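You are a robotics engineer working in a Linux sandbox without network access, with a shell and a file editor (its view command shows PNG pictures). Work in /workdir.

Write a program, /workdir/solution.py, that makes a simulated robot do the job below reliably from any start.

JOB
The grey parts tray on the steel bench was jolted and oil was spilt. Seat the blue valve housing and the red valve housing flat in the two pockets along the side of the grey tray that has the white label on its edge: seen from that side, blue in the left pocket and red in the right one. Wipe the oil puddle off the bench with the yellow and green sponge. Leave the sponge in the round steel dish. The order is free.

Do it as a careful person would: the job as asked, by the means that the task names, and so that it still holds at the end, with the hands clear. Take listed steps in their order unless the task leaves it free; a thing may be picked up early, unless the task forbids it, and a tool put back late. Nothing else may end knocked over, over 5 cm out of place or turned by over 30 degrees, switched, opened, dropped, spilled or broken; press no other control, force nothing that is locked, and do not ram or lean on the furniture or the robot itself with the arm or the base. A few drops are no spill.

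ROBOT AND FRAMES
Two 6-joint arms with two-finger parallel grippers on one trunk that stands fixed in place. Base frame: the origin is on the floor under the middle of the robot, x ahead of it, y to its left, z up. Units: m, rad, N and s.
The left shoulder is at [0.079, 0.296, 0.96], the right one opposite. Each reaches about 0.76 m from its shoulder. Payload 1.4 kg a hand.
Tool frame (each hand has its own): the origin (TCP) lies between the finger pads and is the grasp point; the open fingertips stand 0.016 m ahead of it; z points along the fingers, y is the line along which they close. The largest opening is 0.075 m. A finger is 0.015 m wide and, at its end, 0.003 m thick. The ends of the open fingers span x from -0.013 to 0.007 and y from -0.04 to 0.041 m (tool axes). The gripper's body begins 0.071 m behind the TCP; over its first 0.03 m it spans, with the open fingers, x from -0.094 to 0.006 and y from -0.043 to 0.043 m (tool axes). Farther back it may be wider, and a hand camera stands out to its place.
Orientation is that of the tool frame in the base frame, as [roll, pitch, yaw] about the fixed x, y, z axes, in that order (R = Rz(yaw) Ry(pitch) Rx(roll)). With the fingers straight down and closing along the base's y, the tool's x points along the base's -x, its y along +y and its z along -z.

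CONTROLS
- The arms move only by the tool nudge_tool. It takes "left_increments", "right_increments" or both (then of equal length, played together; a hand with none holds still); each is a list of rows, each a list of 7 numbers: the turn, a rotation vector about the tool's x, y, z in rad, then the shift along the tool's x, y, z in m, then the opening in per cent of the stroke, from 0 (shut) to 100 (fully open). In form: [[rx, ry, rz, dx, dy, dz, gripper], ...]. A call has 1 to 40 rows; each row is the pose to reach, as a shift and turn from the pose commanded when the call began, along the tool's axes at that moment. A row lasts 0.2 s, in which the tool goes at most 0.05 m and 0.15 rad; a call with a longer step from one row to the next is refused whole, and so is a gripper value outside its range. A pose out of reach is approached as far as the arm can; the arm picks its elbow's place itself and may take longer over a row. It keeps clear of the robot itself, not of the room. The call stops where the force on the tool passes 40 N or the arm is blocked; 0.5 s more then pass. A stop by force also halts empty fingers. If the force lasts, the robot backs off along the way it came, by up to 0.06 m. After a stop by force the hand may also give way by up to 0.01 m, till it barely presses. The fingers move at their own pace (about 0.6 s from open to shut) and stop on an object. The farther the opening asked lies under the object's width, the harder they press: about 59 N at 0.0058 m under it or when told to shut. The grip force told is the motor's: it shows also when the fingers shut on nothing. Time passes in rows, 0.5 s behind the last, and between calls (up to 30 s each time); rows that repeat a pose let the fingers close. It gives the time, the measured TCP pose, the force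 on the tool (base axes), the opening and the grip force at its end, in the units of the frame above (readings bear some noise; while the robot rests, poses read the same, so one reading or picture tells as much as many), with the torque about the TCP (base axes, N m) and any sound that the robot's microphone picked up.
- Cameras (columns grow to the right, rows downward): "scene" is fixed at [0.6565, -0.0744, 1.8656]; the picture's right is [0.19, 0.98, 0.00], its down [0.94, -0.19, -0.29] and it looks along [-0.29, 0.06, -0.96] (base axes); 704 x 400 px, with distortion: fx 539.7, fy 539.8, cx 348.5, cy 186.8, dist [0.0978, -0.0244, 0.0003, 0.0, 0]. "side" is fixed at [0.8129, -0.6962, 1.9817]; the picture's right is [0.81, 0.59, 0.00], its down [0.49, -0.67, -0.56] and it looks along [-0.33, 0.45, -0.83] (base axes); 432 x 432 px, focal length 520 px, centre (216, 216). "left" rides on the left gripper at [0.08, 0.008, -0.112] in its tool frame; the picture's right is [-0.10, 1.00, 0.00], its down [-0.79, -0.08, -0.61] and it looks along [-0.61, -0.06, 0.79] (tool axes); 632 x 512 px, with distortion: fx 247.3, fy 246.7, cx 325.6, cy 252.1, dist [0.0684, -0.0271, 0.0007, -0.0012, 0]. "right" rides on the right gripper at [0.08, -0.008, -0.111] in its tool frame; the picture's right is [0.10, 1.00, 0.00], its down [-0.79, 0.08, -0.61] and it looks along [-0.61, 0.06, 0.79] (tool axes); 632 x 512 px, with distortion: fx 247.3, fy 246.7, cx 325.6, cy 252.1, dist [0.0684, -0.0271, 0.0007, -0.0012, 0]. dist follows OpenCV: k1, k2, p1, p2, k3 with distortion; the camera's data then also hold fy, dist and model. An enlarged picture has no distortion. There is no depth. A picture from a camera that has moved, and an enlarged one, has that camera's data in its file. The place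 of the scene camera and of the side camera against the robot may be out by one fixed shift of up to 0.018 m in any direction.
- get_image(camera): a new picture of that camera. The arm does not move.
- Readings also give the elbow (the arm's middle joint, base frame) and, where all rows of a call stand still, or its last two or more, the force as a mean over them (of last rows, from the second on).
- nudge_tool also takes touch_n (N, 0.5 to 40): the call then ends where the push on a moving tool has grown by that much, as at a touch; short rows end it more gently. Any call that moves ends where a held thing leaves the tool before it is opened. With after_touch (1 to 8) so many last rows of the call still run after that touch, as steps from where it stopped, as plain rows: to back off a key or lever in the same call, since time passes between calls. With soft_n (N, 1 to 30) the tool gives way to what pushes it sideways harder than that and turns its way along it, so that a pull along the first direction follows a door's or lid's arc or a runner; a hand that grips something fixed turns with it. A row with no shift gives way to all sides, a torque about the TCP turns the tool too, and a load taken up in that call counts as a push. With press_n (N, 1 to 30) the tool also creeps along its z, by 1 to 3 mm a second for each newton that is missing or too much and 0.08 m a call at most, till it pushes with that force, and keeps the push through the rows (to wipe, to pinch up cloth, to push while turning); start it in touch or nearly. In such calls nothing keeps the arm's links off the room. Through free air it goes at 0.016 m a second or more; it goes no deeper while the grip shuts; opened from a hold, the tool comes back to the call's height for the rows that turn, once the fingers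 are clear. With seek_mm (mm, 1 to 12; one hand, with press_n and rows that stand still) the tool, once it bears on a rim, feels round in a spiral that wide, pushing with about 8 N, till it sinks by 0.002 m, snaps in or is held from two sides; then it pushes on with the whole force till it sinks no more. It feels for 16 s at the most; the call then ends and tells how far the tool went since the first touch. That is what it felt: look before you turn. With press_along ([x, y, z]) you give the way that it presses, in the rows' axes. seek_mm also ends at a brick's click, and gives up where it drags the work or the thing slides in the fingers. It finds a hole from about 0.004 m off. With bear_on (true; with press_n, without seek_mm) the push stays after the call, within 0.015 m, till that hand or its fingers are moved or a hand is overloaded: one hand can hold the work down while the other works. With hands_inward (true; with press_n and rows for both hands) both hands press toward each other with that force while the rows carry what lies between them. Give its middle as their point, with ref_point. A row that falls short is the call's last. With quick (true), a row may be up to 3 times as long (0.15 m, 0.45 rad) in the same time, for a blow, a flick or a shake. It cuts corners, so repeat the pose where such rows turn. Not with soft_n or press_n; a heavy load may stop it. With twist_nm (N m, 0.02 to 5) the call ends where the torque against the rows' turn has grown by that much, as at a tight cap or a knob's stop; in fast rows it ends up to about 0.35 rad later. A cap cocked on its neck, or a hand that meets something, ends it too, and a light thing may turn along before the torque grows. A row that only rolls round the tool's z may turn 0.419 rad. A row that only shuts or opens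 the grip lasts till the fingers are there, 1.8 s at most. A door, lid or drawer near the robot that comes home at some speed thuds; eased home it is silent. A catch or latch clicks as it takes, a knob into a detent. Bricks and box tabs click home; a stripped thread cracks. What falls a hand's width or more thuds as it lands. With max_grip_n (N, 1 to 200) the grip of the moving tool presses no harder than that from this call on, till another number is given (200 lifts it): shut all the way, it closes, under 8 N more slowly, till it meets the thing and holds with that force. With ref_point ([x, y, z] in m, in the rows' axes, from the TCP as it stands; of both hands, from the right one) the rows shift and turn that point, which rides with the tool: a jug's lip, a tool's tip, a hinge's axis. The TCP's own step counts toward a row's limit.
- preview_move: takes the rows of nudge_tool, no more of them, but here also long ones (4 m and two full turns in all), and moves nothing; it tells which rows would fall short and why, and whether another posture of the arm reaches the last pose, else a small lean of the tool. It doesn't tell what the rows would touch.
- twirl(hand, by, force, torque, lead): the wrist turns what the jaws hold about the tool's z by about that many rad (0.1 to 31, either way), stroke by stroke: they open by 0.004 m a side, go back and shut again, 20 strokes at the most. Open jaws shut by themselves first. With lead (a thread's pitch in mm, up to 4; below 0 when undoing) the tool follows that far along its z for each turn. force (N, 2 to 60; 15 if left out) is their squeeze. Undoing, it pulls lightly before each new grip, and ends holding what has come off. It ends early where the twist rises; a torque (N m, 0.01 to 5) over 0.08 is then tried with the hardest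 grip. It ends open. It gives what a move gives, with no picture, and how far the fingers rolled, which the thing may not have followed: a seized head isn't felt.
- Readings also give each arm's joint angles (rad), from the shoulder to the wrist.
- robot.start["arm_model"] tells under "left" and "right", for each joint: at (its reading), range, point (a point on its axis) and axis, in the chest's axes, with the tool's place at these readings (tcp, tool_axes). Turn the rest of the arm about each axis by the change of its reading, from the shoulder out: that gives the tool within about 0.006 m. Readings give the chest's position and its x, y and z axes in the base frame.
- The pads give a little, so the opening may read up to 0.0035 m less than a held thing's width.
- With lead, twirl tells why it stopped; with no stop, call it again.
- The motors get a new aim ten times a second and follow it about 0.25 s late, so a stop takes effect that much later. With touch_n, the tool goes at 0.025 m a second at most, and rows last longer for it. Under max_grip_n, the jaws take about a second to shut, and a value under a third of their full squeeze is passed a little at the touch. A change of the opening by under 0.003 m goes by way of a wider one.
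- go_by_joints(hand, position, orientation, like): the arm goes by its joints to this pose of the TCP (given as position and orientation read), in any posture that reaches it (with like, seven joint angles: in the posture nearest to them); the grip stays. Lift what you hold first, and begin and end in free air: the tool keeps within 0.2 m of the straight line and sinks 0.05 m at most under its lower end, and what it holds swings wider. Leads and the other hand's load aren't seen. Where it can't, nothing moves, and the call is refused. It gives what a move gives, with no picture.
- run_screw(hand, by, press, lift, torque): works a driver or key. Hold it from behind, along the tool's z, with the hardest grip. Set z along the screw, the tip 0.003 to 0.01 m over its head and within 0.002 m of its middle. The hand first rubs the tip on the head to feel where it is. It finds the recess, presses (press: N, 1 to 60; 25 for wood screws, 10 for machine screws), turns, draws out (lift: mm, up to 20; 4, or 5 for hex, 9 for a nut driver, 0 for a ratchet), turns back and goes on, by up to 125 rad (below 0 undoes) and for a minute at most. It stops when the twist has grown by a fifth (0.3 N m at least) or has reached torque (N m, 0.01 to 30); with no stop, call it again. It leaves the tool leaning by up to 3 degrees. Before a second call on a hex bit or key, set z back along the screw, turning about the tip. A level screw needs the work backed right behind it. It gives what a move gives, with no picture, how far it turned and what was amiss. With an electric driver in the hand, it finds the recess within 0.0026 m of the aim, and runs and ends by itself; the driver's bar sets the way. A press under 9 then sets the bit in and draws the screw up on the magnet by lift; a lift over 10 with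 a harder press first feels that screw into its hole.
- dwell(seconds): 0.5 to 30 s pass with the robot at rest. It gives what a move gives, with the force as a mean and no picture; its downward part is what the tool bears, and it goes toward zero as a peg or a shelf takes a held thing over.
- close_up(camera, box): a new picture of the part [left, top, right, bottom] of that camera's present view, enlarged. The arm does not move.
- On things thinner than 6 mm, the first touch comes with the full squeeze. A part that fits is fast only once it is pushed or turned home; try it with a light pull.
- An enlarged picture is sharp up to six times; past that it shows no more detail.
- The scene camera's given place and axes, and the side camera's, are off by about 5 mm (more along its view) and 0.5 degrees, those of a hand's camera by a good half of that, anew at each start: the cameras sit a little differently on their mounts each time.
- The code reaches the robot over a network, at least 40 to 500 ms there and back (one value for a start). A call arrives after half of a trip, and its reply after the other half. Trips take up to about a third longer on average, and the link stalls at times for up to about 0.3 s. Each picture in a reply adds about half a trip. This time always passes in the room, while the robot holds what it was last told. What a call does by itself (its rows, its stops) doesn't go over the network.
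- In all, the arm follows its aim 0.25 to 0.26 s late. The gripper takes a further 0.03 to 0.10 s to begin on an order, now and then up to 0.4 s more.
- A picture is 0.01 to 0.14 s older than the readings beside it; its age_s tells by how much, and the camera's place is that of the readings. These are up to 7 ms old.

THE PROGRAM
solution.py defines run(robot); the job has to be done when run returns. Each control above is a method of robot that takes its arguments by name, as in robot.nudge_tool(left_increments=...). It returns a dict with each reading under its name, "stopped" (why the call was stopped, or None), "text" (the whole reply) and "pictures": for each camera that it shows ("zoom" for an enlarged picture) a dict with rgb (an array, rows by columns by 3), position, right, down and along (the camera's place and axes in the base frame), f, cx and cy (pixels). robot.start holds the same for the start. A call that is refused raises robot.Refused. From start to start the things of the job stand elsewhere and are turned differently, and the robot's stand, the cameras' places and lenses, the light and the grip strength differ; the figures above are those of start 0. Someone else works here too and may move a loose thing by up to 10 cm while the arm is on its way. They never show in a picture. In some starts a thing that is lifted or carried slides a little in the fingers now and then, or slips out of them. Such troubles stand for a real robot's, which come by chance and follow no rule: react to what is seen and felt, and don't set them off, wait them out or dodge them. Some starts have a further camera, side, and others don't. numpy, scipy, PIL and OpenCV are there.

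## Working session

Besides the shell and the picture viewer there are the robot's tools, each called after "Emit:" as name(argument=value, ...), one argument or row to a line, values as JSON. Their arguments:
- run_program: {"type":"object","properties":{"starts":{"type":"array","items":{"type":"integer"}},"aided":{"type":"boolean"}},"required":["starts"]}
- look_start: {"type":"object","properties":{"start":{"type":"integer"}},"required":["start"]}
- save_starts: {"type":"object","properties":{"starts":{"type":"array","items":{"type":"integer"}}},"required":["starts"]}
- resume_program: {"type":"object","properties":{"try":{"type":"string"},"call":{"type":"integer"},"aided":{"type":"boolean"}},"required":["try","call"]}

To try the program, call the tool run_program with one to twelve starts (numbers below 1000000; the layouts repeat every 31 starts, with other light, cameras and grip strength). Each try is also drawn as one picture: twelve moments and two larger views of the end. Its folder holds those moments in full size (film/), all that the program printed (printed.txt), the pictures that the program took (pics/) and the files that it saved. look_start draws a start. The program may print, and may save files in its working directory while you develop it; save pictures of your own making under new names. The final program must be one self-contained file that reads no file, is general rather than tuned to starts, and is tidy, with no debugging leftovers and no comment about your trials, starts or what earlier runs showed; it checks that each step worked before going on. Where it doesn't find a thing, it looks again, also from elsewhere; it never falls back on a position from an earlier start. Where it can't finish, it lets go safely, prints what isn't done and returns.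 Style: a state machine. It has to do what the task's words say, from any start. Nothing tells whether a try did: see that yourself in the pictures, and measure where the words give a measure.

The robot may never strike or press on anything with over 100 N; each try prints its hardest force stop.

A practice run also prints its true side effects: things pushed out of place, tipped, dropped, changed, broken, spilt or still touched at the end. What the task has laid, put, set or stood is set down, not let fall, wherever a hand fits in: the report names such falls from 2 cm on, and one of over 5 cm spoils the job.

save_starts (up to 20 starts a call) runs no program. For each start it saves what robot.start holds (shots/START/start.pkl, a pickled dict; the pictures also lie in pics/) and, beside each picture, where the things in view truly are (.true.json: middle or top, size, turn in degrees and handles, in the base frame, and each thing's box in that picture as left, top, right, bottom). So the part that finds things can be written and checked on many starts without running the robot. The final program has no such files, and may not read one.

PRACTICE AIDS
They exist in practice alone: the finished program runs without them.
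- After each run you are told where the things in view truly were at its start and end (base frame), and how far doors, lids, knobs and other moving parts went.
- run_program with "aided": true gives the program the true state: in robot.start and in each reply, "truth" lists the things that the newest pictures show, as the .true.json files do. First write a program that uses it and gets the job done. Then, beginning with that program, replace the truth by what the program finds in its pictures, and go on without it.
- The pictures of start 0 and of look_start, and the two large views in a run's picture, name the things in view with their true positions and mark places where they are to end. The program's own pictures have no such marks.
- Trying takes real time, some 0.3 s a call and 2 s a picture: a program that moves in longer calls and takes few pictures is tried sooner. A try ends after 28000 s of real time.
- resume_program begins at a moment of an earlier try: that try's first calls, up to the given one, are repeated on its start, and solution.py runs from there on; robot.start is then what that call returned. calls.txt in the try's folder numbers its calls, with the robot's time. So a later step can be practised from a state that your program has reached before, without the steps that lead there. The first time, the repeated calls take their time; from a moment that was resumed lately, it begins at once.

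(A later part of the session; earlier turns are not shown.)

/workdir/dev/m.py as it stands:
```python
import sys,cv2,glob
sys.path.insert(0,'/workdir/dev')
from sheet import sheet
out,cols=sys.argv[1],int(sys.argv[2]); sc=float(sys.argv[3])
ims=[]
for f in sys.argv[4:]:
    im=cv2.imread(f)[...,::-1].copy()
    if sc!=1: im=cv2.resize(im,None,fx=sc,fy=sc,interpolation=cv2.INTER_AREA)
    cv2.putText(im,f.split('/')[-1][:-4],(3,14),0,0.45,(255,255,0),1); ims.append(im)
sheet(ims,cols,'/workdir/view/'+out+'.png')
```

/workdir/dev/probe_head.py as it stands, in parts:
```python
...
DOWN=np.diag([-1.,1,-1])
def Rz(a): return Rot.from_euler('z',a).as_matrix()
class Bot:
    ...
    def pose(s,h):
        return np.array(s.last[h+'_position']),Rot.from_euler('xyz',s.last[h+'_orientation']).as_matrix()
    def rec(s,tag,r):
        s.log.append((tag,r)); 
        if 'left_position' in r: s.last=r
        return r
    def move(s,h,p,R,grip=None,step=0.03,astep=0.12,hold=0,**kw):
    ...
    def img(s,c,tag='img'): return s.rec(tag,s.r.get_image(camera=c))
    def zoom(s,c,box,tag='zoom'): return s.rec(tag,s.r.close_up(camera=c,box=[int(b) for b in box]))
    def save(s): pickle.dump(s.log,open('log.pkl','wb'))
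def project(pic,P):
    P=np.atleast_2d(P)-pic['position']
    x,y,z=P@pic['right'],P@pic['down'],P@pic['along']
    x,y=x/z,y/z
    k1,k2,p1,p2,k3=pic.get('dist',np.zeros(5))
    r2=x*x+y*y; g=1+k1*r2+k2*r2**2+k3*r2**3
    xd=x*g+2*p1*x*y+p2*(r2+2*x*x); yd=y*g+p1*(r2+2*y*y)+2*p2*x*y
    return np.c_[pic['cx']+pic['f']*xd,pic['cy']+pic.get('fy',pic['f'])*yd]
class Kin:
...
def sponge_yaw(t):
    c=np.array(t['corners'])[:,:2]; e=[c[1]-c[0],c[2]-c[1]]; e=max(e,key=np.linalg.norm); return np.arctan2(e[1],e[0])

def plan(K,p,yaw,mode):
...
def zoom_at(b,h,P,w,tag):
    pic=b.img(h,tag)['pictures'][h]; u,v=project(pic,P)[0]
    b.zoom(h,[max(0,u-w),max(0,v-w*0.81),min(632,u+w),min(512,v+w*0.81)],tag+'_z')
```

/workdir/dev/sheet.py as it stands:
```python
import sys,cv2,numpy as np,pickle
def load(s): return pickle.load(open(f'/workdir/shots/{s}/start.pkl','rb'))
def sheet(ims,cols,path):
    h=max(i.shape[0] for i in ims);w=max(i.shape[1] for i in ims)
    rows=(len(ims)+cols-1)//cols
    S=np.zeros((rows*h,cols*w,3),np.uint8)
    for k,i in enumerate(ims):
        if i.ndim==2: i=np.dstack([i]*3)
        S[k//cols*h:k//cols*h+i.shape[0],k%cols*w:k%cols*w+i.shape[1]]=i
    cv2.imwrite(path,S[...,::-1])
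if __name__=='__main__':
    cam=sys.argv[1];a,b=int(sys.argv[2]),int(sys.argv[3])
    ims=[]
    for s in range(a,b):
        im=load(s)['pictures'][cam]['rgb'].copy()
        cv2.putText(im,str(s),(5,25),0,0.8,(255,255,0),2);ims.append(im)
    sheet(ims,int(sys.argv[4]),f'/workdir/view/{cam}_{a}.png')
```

View /workdir/view/a.png

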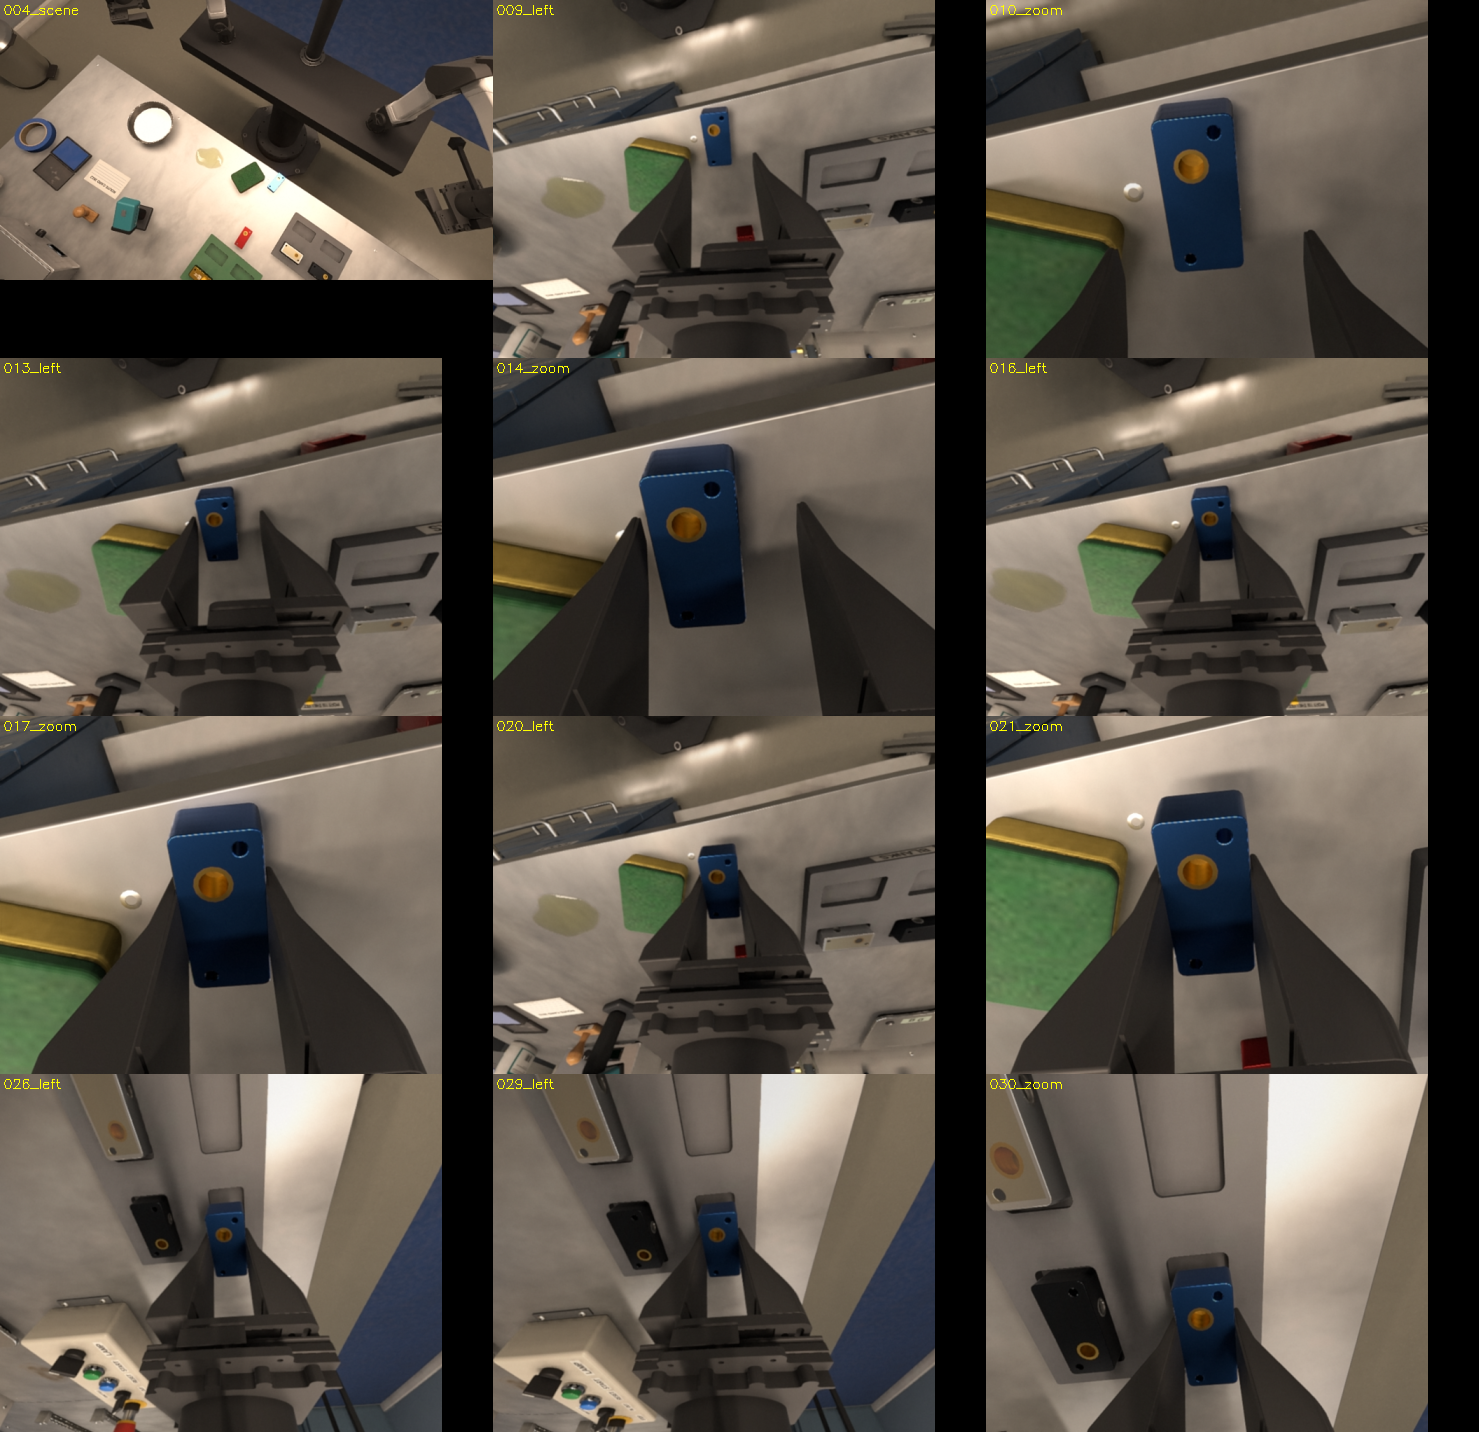

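```bash
cd /workdir; python3 dev/m.py a 3 0.7 runs/004_start8/pics/0{32,36,41,42,45,46,49,50,52}*.png
```

```text
(no output)
```

View /workdir/view/a.png

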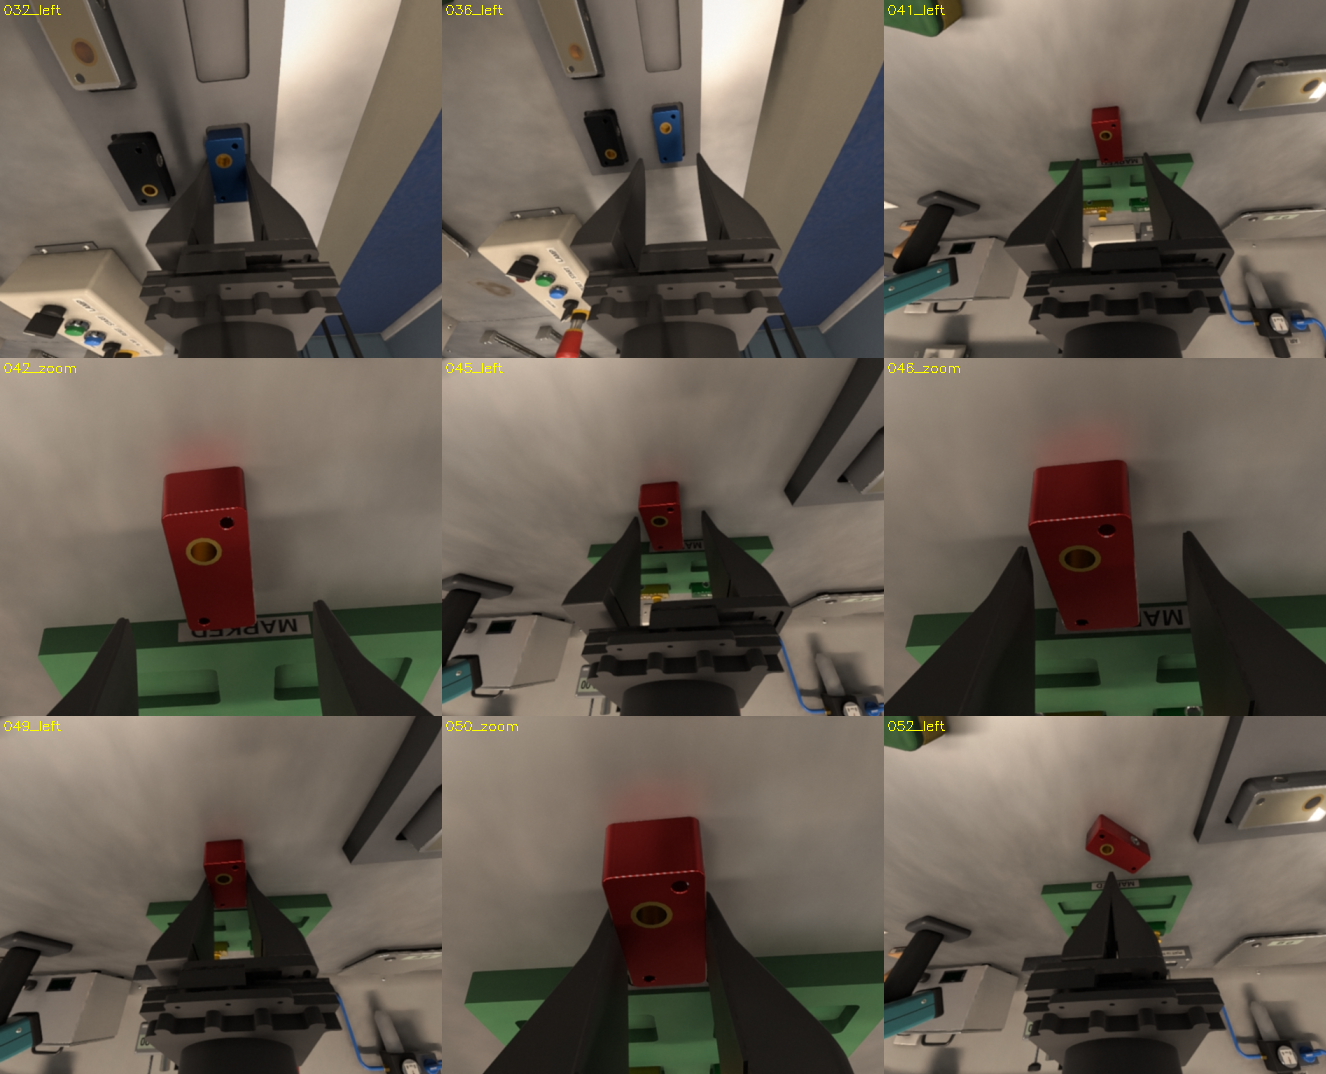

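```bash
cd /workdir; cat dev/probe_head.py > solution.py; cat >> solution.py <<'E'
def run(robot):
    b=Bot(robot); b.rec('start',robot.start)
    T=robot.start['truth']; T=T['things'] if isinstance(T,dict) else T
    K={h:Kin(robot.start,h) for h in('left','right')}
    h='right'
    try:
        b.move('left',[0.22,0.48,1.0],Rz(0.8)@DOWN); b.move('right',[0.22,-0.48,1.0],Rz(-0.8)@DOWN)
        sc=b.img('scene','parked')['pictures']['scene']
        xs,ys=np.meshgrid(np.arange(0.3,0.6,0.002),np.arange(-0.3,0.0,0.002),indexing='ij')
        P=np.c_[xs.ravel(),ys.ravel(),np.full(xs.size,0.8)]
        u=project(sc,P).astype(np.float32).reshape(*xs.shape,2)
        o=cv2.remap(sc['rgb'],u[...,0],u[...,1],cv2.INTER_LINEAR).astype(float)
        m=(o[...,1]-o[...,2]>30)&(abs(o[...,0]-o[...,1])<22)&(o[...,1]>110)
        n,l,st,ce=cv2.connectedComponentsWithStats(m.astype(np.uint8)); k=1+st[1:,4].argmax()
        pud=np.array([xs[l==k].mean(),ys[l==k].mean(),0.8]); print('puddle',pud,st[k])
        def look(tag):
            u,v=project(sc,pud)[0]; b.zoom('scene',[u-100,v-57,u+100,v+57],tag)
        t=[t for t in T if t['name']=='sponge'][0]; c=np.array(t['centre']); dish=np.array([t for t in T if t['name']=='screw dish'][0]['top'])
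        R,y,tilt=plan(K[h],c+[0,0,0.012],sponge_yaw(t),0); print('plan',y,tilt)
        b.move(h,[0.35,-0.2,1.0],DOWN)
        b.move(h,c+[0,0,0.12]-R[:,2]*[0.1,0.1,0],R)
        for k in range(2): b.move(h,c+[0,0,0.012]-0.06*R[:,2],R)
        zoom_at(b,h,c,140,'hover')
        for k in range(2): b.move(h,c+[0,0,0.012],R)
        b.img(h,'at')
        r=b.move(h,c+[0,0,0.012],R,grip=0,hold=6,max_grip_n=15); print(r['text'][:400])
        b.img(h,'shut')
        b.move(h,c+[0,0,0.06],R); b.img(h,'held')
        R2=Rz(0.3-y)@R
        b.move(h,pud+[0,0.06,0.08],R2); b.img(h,'over')
        b.move(h,pud+[0,0.06,0.04],R2)
        for dz in (0.034,0.030,0.026,0.022):
            b.move(h,pud+[0,0.06,dz],R2,hold=2)
        b.img(h,'pressed')
        p,R0=b.pose(h)
        rows=[[0,0,0,*(R0.T@np.array([0,-0.01*k,0])),0] for k in range(1,12)]
        r=b.rec('wipe',robot.nudge_tool(right_increments=rows,press_n=6,press_along=list(R0.T@[0,0,-1]))); print(r['text'][:900])
        b.img(h,'wiped')
        b.move(h,b.pose(h)[0]+[0,0,0.05],R2); b.move(h,[0.25,-0.4,0.95],R2); look('after1')
        b.move(h,dish+[0,0,0.1],R2); b.img(h,'overdish'); b.move(h,dish+[0,0,0.04],R2); b.img(h,'overdish')
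        r=b.move(h,dish+[0,0,0.01],R2,touch_n=6); b.img(h,'indish')
        b.move(h,b.pose(h)[0],R2,grip=100,hold=3);b.move(h,dish+[0,0,0.12],R2); b.img(h,'done')
    finally: b.save()
E
```

```text
(no output)
```

Emit:
run_program(
  starts=[7,4],
  aided=true,
)

```text
start 7: the program ran to its end; ended at 42 s after 38 calls; force stops 0; side effects: none; picture: runs/005_start7/film.png
truly, at the start (base frame, m): valve housing middle [0.434, 0.1, 0.811], turned 66.0 degrees; grey tray first pocket top [0.424, 0.327, 0.808], turned -90.0 degrees; valve housing middle [0.535, 0.114, 0.811], turned 177.0 degrees; grey tray second pocket top [0.424, 0.233, 0.808], turned -90.0 degrees; sponge middle [0.353, -0.011, 0.816]; screw dish top [0.432, -0.313, 0.814], turned 71.0 degrees; valve housing middle [0.496, 0.233, 0.819], turned -90.0 degrees; part tray middle [0.46, 0.28, 0.808], turned -90.0 degrees; valve housing middle [0.496, 0.327, 0.819], turned -90.0 degrees; steel parts dish middle [0.432, -0.313, 0.821], turned 71.0 degrees; part tray middle [0.662, 0.1, 0.808], turned -92.0 degrees; dust plug middle [0.698, 0.159, 0.835], turned -92.0 degrees; dust plug middle [0.695, 0.065, 0.835], turned -92.0 degrees; valve housing middle [0.7, 0.146, 0.819], turned -92.0 degrees; valve housing middle [0.696, 0.052, 0.819], turned -92.0 degrees; code reader middle [0.674, -0.199, 0.883], turned -160.0 degrees
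truly, at the end (base frame, m): valve housing middle [0.434, 0.1, 0.811], turned 66.0 degrees; grey tray first pocket top [0.424, 0.327, 0.808], turned -90.0 degrees; valve housing middle [0.535, 0.114, 0.811], turned 177.0 degrees; grey tray second pocket top [0.424, 0.233, 0.808], turned -90.0 degrees; sponge middle [0.43, -0.313, 0.83]; screw dish top [0.432, -0.313, 0.814], turned 71.0 degrees; steel parts dish middle [0.432, -0.313, 0.821], turned 71.0 degrees; route card middle [0.64, -0.37, 0.801], turned -87.0 degrees; code reader middle [0.674, -0.199, 0.883], turned -160.0 degrees; tools drawer middle [0.483, -0.399, 0.647], slid to 0.0 (shut 0.0, open 0.4); ink pad middle [0.68, -0.52, 0.808], turned -93.0 degrees; rubber stamp middle [0.75, -0.34, 0.839], turned -86.0 degrees; valve housing middle [0.496, 0.327, 0.819], turned -90.0 degrees; part tray middle [0.46, 0.28, 0.808], turned -90.0 degrees; valve housing middle [0.496, 0.233, 0.819], turned -90.0 degrees; spares drawer middle [0.483, -0.399, 0.513], slid to 0.0 (shut 0.0, open 0.4)
truly, parts that move: cell lamp switch turns from 0 (shut) to 90 (open) degrees: 90 at the start, 90 to 90 on the way, 90 at the end; start button slides from 0 (shut) to 4 (open) mm: -0 at the start, -0 to -0 on the way, -0 at the end; tools drawer slides from 0 (shut) to 400 (open) mm: 0 at the start, 0 to 0 on the way, 0 at the end; spares drawer slides from 0 (shut) to 400 (open) mm: 0 at the start, 0 to 0 on the way, 0 at the end
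575   1.2583  0.1366] F [-4.3, -4.4, -2.9] open 0.0359 9.5 None []
right t 21.9 err mm [2.3774 0.9541 3.6   ] deg [ 0.5007 -0.1437  0.3215] F [-2.4, -0.4, -2.4] open 0.0429 7.4 None []
right t 23.0 err mm [ 2.2774  1.2541 11.4   ] deg [ 1.1962 -1.4297 -0.0698] F [-0.9, 1.0, 2.0] open 0.0362 8.7 None []
right t 24.2 err mm [-2.7226 -1.7459 -3.4   ] deg [-0.6262  0.9464 -0.1922] F [-2.1, -0.4, 0.4] open 0.0362 8.9 None []
right t 25.4 err mm [-0.7226  0.2541 -0.4   ] deg [-0.2055  0.3563 -0.0803] F [1.2, 0.4, 1.4] open 0.0362 8.7 None []
right t 26.6 err mm [0.0774 0.7541 2.6   ] deg [-0.0181  0.1743 -0.1953] F [0.9, 0.6, 2.4] open 0.0362 9.8 None []
right t 27.8 err mm [0.4774 0.2541 3.5   ] deg [ 0.1209 -0.0827 -0.1951] F [5.1, 3.7, 4.3] open 0.0365 9.7 None []
clock: 30.7
left_position: [0.2205, 0.4817, 1.0019]
left_orientation: [3.138, 0.004, -2.344]
left_force: [-1.7, -1.9, -0.7]
left_wrist_torque: [0.03, 0.01, 0.05]
left_opening: 0.0751
left_grasp_force: 0.1
left_joint angles: [-0.838, 0.052, 0.0, 1.684, 1.4, 1.574, -0.04]
left_elbow: [0.0829, 0.3251, 1.224]
right_position: [0.4027, -0.1664, 0.8194]
right_orientation: [3.067, 0.08, -2.847]
right_force: [2.4, 5.0, 8.5]
right_wrist_torque: [-0.03, -0.02, -0.05]
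right_opening: 0.0365
right_grasp_force: 10.3
right_joint angles: [0.333, 0.595, 0.0, 1.696, 0.766, 1.497, 0.038]
right_elbow: [0.219, -0.2449, 1.1789]
right joints allow a turn about the tool's z of: [2.094, -2.094]
chest position: [-0.0001, 0.0001, 0.96]
chest axes: [[1.0, 0.0, 0.0001], [0.0, 1.0, -0.0001], [-0.0001, 0.0001, 1.0]]
right t 31.8 err mm [ -9.5 -23.8 -19. ] deg [-4.9654  2.9632  0.0647] F [-1.3, -1.4, -1.0] open 0.0362 8.3 None []
right t 34.4 err mm [ 2.7  1.9 -2.6] deg [-0.4288  0.1065  0.2066] F [-2.0, 1.8, -2.8] open 0.0362 9.1 None []
right t 36.5 err mm [-2.1 -0.8  8.5] deg [ 0.0064 -0.7177 -0.0246] F [-8.3, -0.9, -2.5] open 0.0362 8.7 None []
right t 37.8 err mm [ 1.9 -0.8  4. ] deg [ 0.1166 -0.6837  0.0907] F [0.1, -0.1, 2.6] open 0.0362 8.4 None []
right t 39.0 err mm [-0.3 -0.9 28.8] deg [0.0438 0.5535 0.0903] F [0.2, -1.7, -1.3] open 0.0362 9.1 stopped in row 1 (right hand): the force on the tool changed by as much as was asked; the commanded pose now lies on the row's line, as far along as the tool got []
right t 40.5 err mm [ 0.2  0.5 -0.1] deg [0.0778 0.444  0.0905] F [0.7, -0.4, -0.3] open 0.0751 0.1 None []
right t 41.7 err mm [-2.3 -0.5 -7.1] deg [ 0.1129  0.3342 -0.3103] F [-1.2, 0.5, -2.0] open 0.0751 0.0 None []

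start 4: the program ran to its end; ended at 49 s after 38 calls; force stops 0; side effects: none; picture: runs/005_start4/film.png
truly, at the start (base frame, m): valve housing middle [0.418, 0.092, 0.811], turned -47.0 degrees; grey tray first pocket top [0.424, 0.327, 0.808], turned -90.0 degrees; valve housing middle [0.525, 0.107, 0.811], turned -32.0 degrees; grey tray second pocket top [0.424, 0.233, 0.808], turned -90.0 degrees; sponge middle [0.526, -0.065, 0.816]; screw dish top [0.399, -0.374, 0.814], turned 126.0 degrees; part tray middle [0.46, 0.28, 0.808], turned -90.0 degrees; valve housing middle [0.496, 0.233, 0.819], turned -90.0 degrees; steel parts dish middle [0.399, -0.374, 0.821], turned 126.0 degrees; valve housing middle [0.496, 0.327, 0.819], turned -90.0 degrees; code reader middle [0.674, -0.199, 0.883], turned -160.0 degrees; part tray middle [0.662, 0.1, 0.808], turned -92.0 degrees; dust plug middle [0.698, 0.159, 0.835], turned -92.0 degrees; route card middle [0.64, -0.37, 0.801], turned -87.0 degrees
truly, at the end (base frame, m): valve housing middle [0.418, 0.092, 0.811], turned -47.0 degrees; grey tray first pocket top [0.424, 0.327, 0.808], turned -90.0 degrees; valve housing middle [0.525, 0.107, 0.811], turned -32.0 degrees; grey tray second pocket top [0.424, 0.233, 0.808], turned -90.0 degrees; sponge middle [0.401, -0.374, 0.83]; screw dish top [0.399, -0.374, 0.814], turned 126.0 degrees; steel parts dish middle [0.399, -0.374, 0.821], turned 126.0 degrees; route card middle [0.64, -0.37, 0.801], turned -87.0 degrees; tools drawer middle [0.483, -0.399, 0.647], slid to 0.0 (shut 0.0, open 0.4); code reader middle [0.674, -0.199, 0.883], turned -160.0 degrees; ink pad middle [0.68, -0.52, 0.808], turned -93.0 degrees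; rubber stamp middle [0.75, -0.34, 0.839], turned -86.0 degrees; valve housing middle [0.496, 0.327, 0.819], turned -90.0 degrees; part tray middle [0.46, 0.28, 0.808], turned -90.0 degrees; masking tape middle [0.66, -0.655, 0.812], turned -90.0 degrees; valve housing middle [0.496, 0.233, 0.819], turned -90.0 degrees
truly, parts that move: tools drawer slides from 0 (shut) to 400 (open) mm: 0 at the start, 0 to 0 on the way, 0 at the end; spares drawer slides from 0 (shut) to 400 (open) mm: 0 at the start, 0 to 0 on the way, 0 at the end
0.6211 -0.274 ] F [0.4, 0.0, -1.2] open 0.0374 9.4 None []
right t 23.8 err mm [-0.6204 -0.292   0.4   ] deg [-0.2407  0.8733  0.6154] F [7.2, 4.4, 0.4] open 0.0374 8.8 None []
right t 25.4 err mm [2.0796 0.508  9.5   ] deg [ 0.5813 -1.2118 -0.0251] F [-0.3, -0.5, 3.1] open 0.0374 9.0 None []
right t 26.8 err mm [-0.4204 -0.692  -1.4   ] deg [-0.1867 -0.0694 -0.2485] F [-1.1, -0.6, 1.3] open 0.0374 9.5 None []
right t 28.1 err mm [-0.2204  0.208   0.1   ] deg [-0.2395 -0.0859 -0.1488] F [-0.2, -1.1, 1.4] open 0.0374 9.1 None []
right t 29.5 err mm [0.7796 0.708  1.1   ] deg [0.1933 0.0479 0.1445] F [-0.7, 0.4, 1.5] open 0.0374 9.1 None []
right t 30.9 err mm [0.9796 1.508  1.9   ] deg [ 0.2783 -0.2254  0.2596] F [-1.0, -0.5, 2.6] open 0.0374 9.2 None []
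clock: 34.2
left_position: [0.2189, 0.4777, 0.9995]
left_orientation: [3.138, 0.0, -2.337]
left_force: [-1.0, -0.8, -1.3]
left_wrist_torque: [0.03, 0.04, 0.02]
left_opening: 0.0749
left_grasp_force: 0.0
left_joint angles: [-0.833, 0.042, 0.0, 1.705, 1.395, 1.574, -0.028]
left_elbow: [0.0812, 0.323, 1.2239]
right_position: [0.4042, -0.1605, 0.8197]
right_orientation: [3.007, 0.382, -2.848]
right_force: [1.0, 6.7, 7.2]
right_wrist_torque: [0.06, 0.02, -0.02]
right_opening: 0.0315
right_grasp_force: 10.2
right_joint angles: [0.326, 0.377, 0.0, 2.059, 0.319, 1.449, 0.031]
right_elbow: [0.171, -0.262, 1.206]
right joints allow a turn about the tool's z of: [2.094, -2.094]
chest position: [-0.0001, 0.0004, 0.9601]
chest axes: [[1.0, 0.0, 0.0001], [0.0, 1.0, -0.0002], [-0.0001, 0.0002, 1.0]]
right t 35.7 err mm [-19.6 -37.1 -22.5] deg [-8.9378  5.1007 -1.8856] F [-6.9, -4.5, -0.7] open 0.0317 11.7 None []
right t 38.3 err mm [-2.4  2.8 -3.9] deg [-0.3698  0.7135 -0.2327] F [-0.3, 1.0, -2.3] open 0.0317 12.2 None []
right t 40.6 err mm [ 0.4 -0.5  6.7] deg [ 0.019  -0.7264  0.2659] F [-6.0, 1.2, -2.3] open 0.0317 11.6 None []
right t 42.3 err mm [ 5.5 -0.8  4.9] deg [ 0.0681 -0.8906 -0.0208] F [2.6, -0.9, 1.9] open 0.0317 11.8 None []
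right t 45.0 err mm [ 2.1 -1.2 12.7] deg [-0.2416 -0.2664 -0.1641] F [-1.1, 0.3, 0.6] open 0.0317 12.3 stopped in row 2 (right hand): the force on the tool changed by as much as was asked; the commanded pose now lies on the row's line, as far along as the tool got []
right t 46.9 err mm [-2.1  0.7 -0.2] deg [-0.1485  0.182  -0.1041] F [-1.9, 0.1, -0.7] open 0.0749 0.0 None []
right t 48.5 err mm [-1.4  0.2 -7.4] deg [ 0.1803  1.4211 -0.2167] F [1.0, 0.1, -3.2] open 0.0749 0.1 None []
```

```bash
cd /workdir; for s in 7 4; do cat runs/005_start$s/printed.txt | cut -c1-200 | grep -v '^left_' | head -18; done; python3 dev/m.py a 4 0.6 $(ls runs/005_start7/pics/*.png | grep -v 000_ |head -12);  python3 dev/m.py b 4 0.6 $(ls runs/005_start4/pics/*.png | grep -v 000_ |head -12)
```

```text
left t 3.0 err mm [0.  1.2 1.6] deg [ 0.3078 -0.0121 -0.0229] F [-2.3, -3.9, -2.1] open 0.0751 0.0 None []
right t 6.4 err mm [0.1 3.4 0.3] deg [-0.221   0.3919  0.0238] F [-3.5, 5.6, -3.0] open 0.0751 0.0 None []
puddle [ 0.389  -0.1438  0.8   ] [  55   24   52   43 1594]
plan 0.7932720164215487 0
right t 9.3 err mm [ 0.4 -7.3  0.6] deg [ 0.3776 -0.5158 -0.0323] F [-4.6, -1.5, -2.9] open 0.0751 0.1 None []
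right t 11.3 err mm [-0.7  1.2  4.3] deg [-0.0169  0.1455 -0.5547] F [-9.4, -10.0, -3.8] open 0.0751 0.1 None []
right t 12.3 err mm [-0.1  1.8 -0.6] deg [-0.0238 -0.0242  0.1903] F [2.8, 2.7, 2.1] open 0.0751 0.0 None []
right t 13.1 err mm [-0.6 -1.  -2.9] deg [-0.3841  0.3449  0.0758] F [-1.6, -1.1, -0.1] open 0.0751 0.0 None []
right t 14.4 err mm [2.3 3.  5.5] deg [ 0.7583 -0.6181  0.0191] F [4.2, 4.5, 1.2] open 0.0751 0.0 None []
right t 15.2 err mm [0.2 0.8 0.3] deg [ 0.1812 -0.3061  0.0754] F [-0.6, -0.7, 2.1] open 0.0751 0.0 None []
right t 18.4 err mm [-1.   0.2  0.1] deg [-0.2259 -0.0668  0.2478] F [3.1, 4.1, 2.4] open 0.0424 7.7 None []
clock: 18.4
right_position: [0.352, -0.0108, 0.8281]
right_orientatio
right t 19.7 err mm [ -3.6  -4.4 -14.2] deg [-1.575   1.2583  0.1366] F [-4.3, -4.4, -2.9] open 0.0359 9.5 None []
right t 21.9 err mm [2.3774 0.9541 3.6   ] deg [ 0.5007 -0.1437  0.3215] F [-2.4, -0.4, -2.4] open 0.0429 7.4 None []
right t 23.0 err mm [ 2.2774  1.2541 11.4   ] deg [ 1.1962 -1.4297 -0.0698] F [-0.9, 1.0, 2.0] open 0.0362 8.7 None []
right t 24.2 err mm [-2.7226 -1.7459 -3.4   ] deg [-0.6262  0.9464 -0.1922] F [-2.1, -0.4, 0.4] open 0.0362 8.9 None []
left t 2.9 err mm [-1.5 -3.4 -0.9] deg [0.0168 0.4295 0.2623] F [-2.6, -5.1, -2.8] open 0.0749 0.0 None []
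right t 6.1 err mm [-1.4  2.   0.2] deg [-0.385   0.2327 -0.149 ] F [-3.0, 4.6, -3.3] open 0.0749 0.0 None []
puddle [ 0.3841 -0.1533  0.8   ] [  51   24   46   36 1130]
plan 0.6189524698489045 15
right t 10.3 err mm [-0.1 -1.5  3.5] deg [ 0.4924 -0.401   0.0251] F [-5.8, -2.6, -3.9] open 0.0749 0.0 None []
right t 12.4 err mm [ 1.4805 -1.1838  2.1   ] deg [ 0.1735 -0.8744 -0.3501] F [-10.0, -5.6, -3.8] open 0.0749 0.0 None []
right t 13.6 err mm [-1.7517 -0.5903  2.0445] deg [-0.1782  0.2106  0.1453] F [5.3, 1.5, 2.1] open 0.0749 0.1 None []
right t 14.6 err mm [-1.6517 -0.6903 -1.6555] deg [-0.2878  0.5548  0.1744] F [-7.4, -3.9, -0.1] open 0.0749 0.0 None []
right t 16.5 err mm [ 0.5 -0.5 -0.9] deg [0.0922 0.4038 0.2335] F [-9.9, -5.2, -0.1] open 0.0749 0.2 None []
right t 17.4 err mm [ 0.5  0.9 -5.4] deg [0.1017 0.1996 0.319 ] F [-2.1, -2.3, 0.3] open 0.0749 0.1 None []
right t 20.1 err mm [-0.5  0.7 -1.9] deg [-0.0987  0.1968 -0.4703] F [10.2, 4.8, -0.2] open 0.0499 6.0 None []
clock: 20.1
right_position: [0.5255, -0.0643, 0.8261]
right_or
right t 21.7 err mm [0.6 0.9 0. ] deg [ 0.3325 -0.6211 -0.274 ] F [0.4, 0.0, -1.2] open 0.0374 9.4 None []
right t 23.8 err mm [-0.6204 -0.292   0.4   ] deg [-0.2407  0.8733  0.6154] F [7.2, 4.4, 0.4] open 0.0374 8.8 None []
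right t 25.4 err mm [2.0796 0.508  9.5   ] deg [ 0.5813 -1.2118 -0.0251] F [-0.3, -0.5, 3.1] open 0.0374 9.0 None []
right t 26.8 err mm [-0.4204 -0.692  -1.4   ] deg [-0.1867 -0.0694 -0.2485] F [-1.1, -0.6, 1.3] open 0.0374 9.5 None []
```

View /workdir/view/a.png

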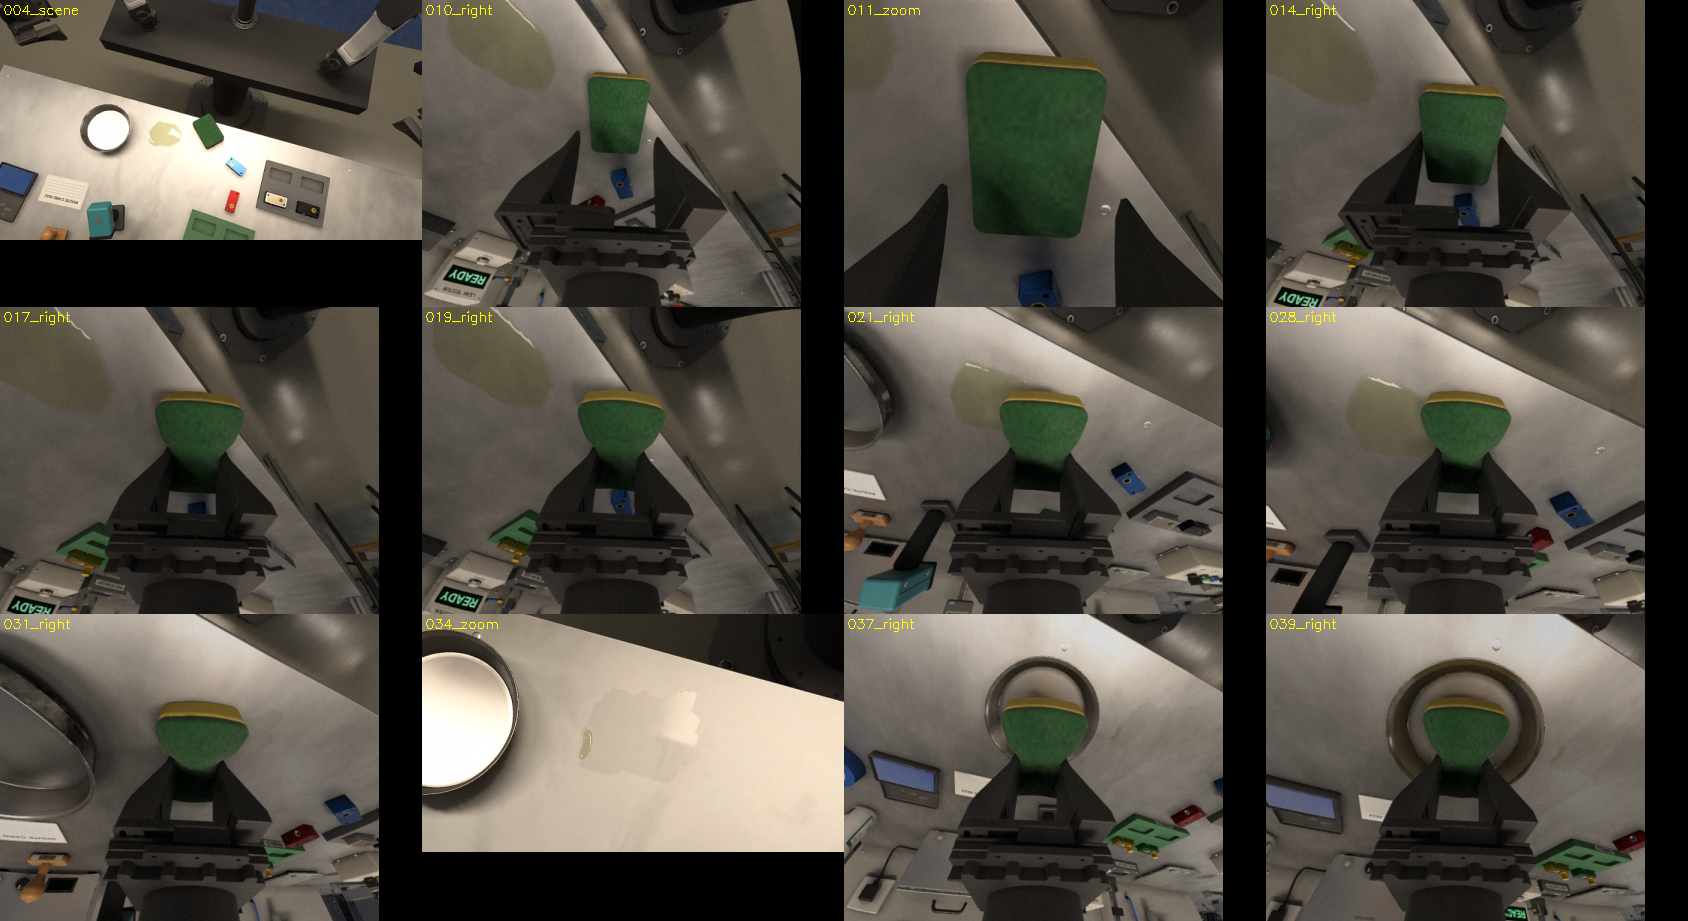

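View /workdir/view/b.png

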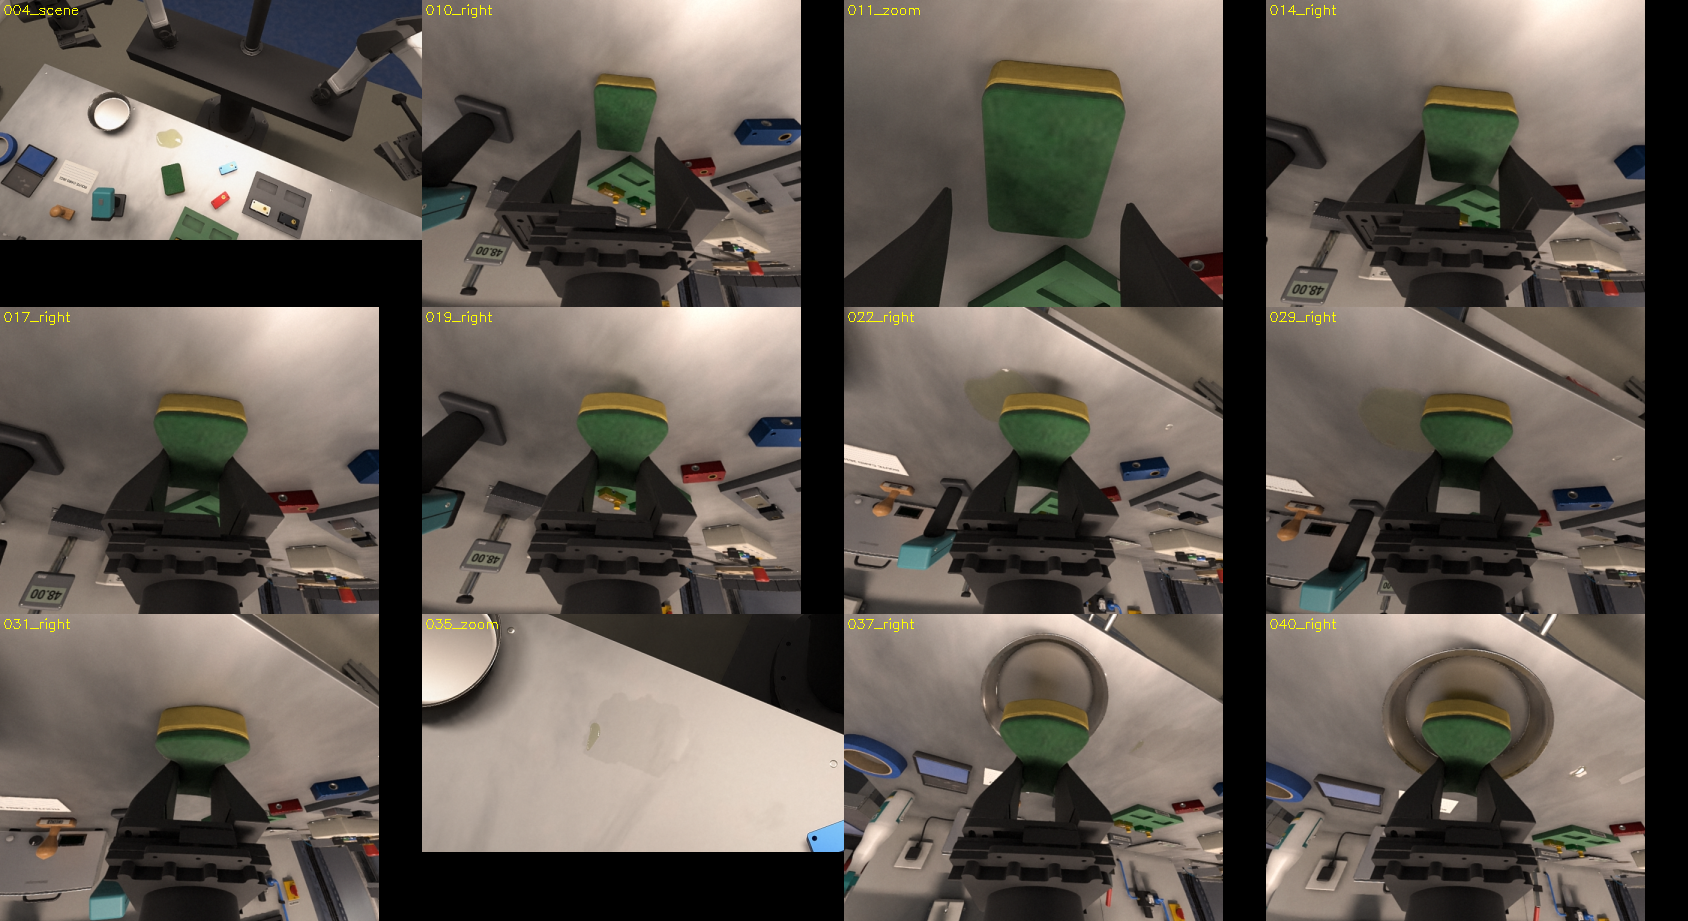

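```bash
cd /workdir; cat dev/probe_head.py > solution.py; cat >> solution.py <<'E'
def run(robot):
    b=Bot(robot); b.rec('start',robot.start); h='left'
    def still(n):
        for k in range(n):
            r=b.rec('d',robot.dwell(seconds=0.5)); print('   dwell',r['clock'],r['left_position'],r['left_force'])
    R=Rz(1.57)@DOWN
    b.move(h,[0.474,0.377,0.92],R); still(3)
    p0,_=b.pose(h); cmd=np.zeros(3)
    def rel(d,n=1,hold=0):
        nonlocal cmd
        d=np.array(d)/1000; cmd+=d
        rows=[[0,0,0,*(R.T@d*k/n),100] for k in range(1,n+1)]; rows+=[rows[-1]]*hold
        r=b.rec('n',robot.nudge_tool(left_increments=[[float(x) for x in q] for q in rows]))
        p=b.pose(h)[0]; print('cmd',(cmd*1000).round(1),'got',((p-p0)*1000).round(1),'diff',((p-p0-cmd)*1000).round(1),'F',r['left_force'],r['left_joint angles'])
    rel([0,0,-40],2); still(3)
    for k in range(4): rel([0,0,-3])
    still(1)
    for k in range(6): rel([0,0,2])
    for k in range(6): rel([0,0,-2])
    for k in range(5): rel([1,0,0])
    for k in range(6): rel([-1,0,0])
    for k in range(5): rel([0,1,0])
    for k in range(6): rel([0,-1,0])
    rel([0,0,40],8); still(2); rel([0,0,-40],16); still(2)
    rel([0,0,40],2); still(2); rel([0,0,-40],2,5); still(2)
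    rel([0,0,0],1,5); rel([0,0,0],1,5)
    b.save()
E
```

```text
(no output)
```

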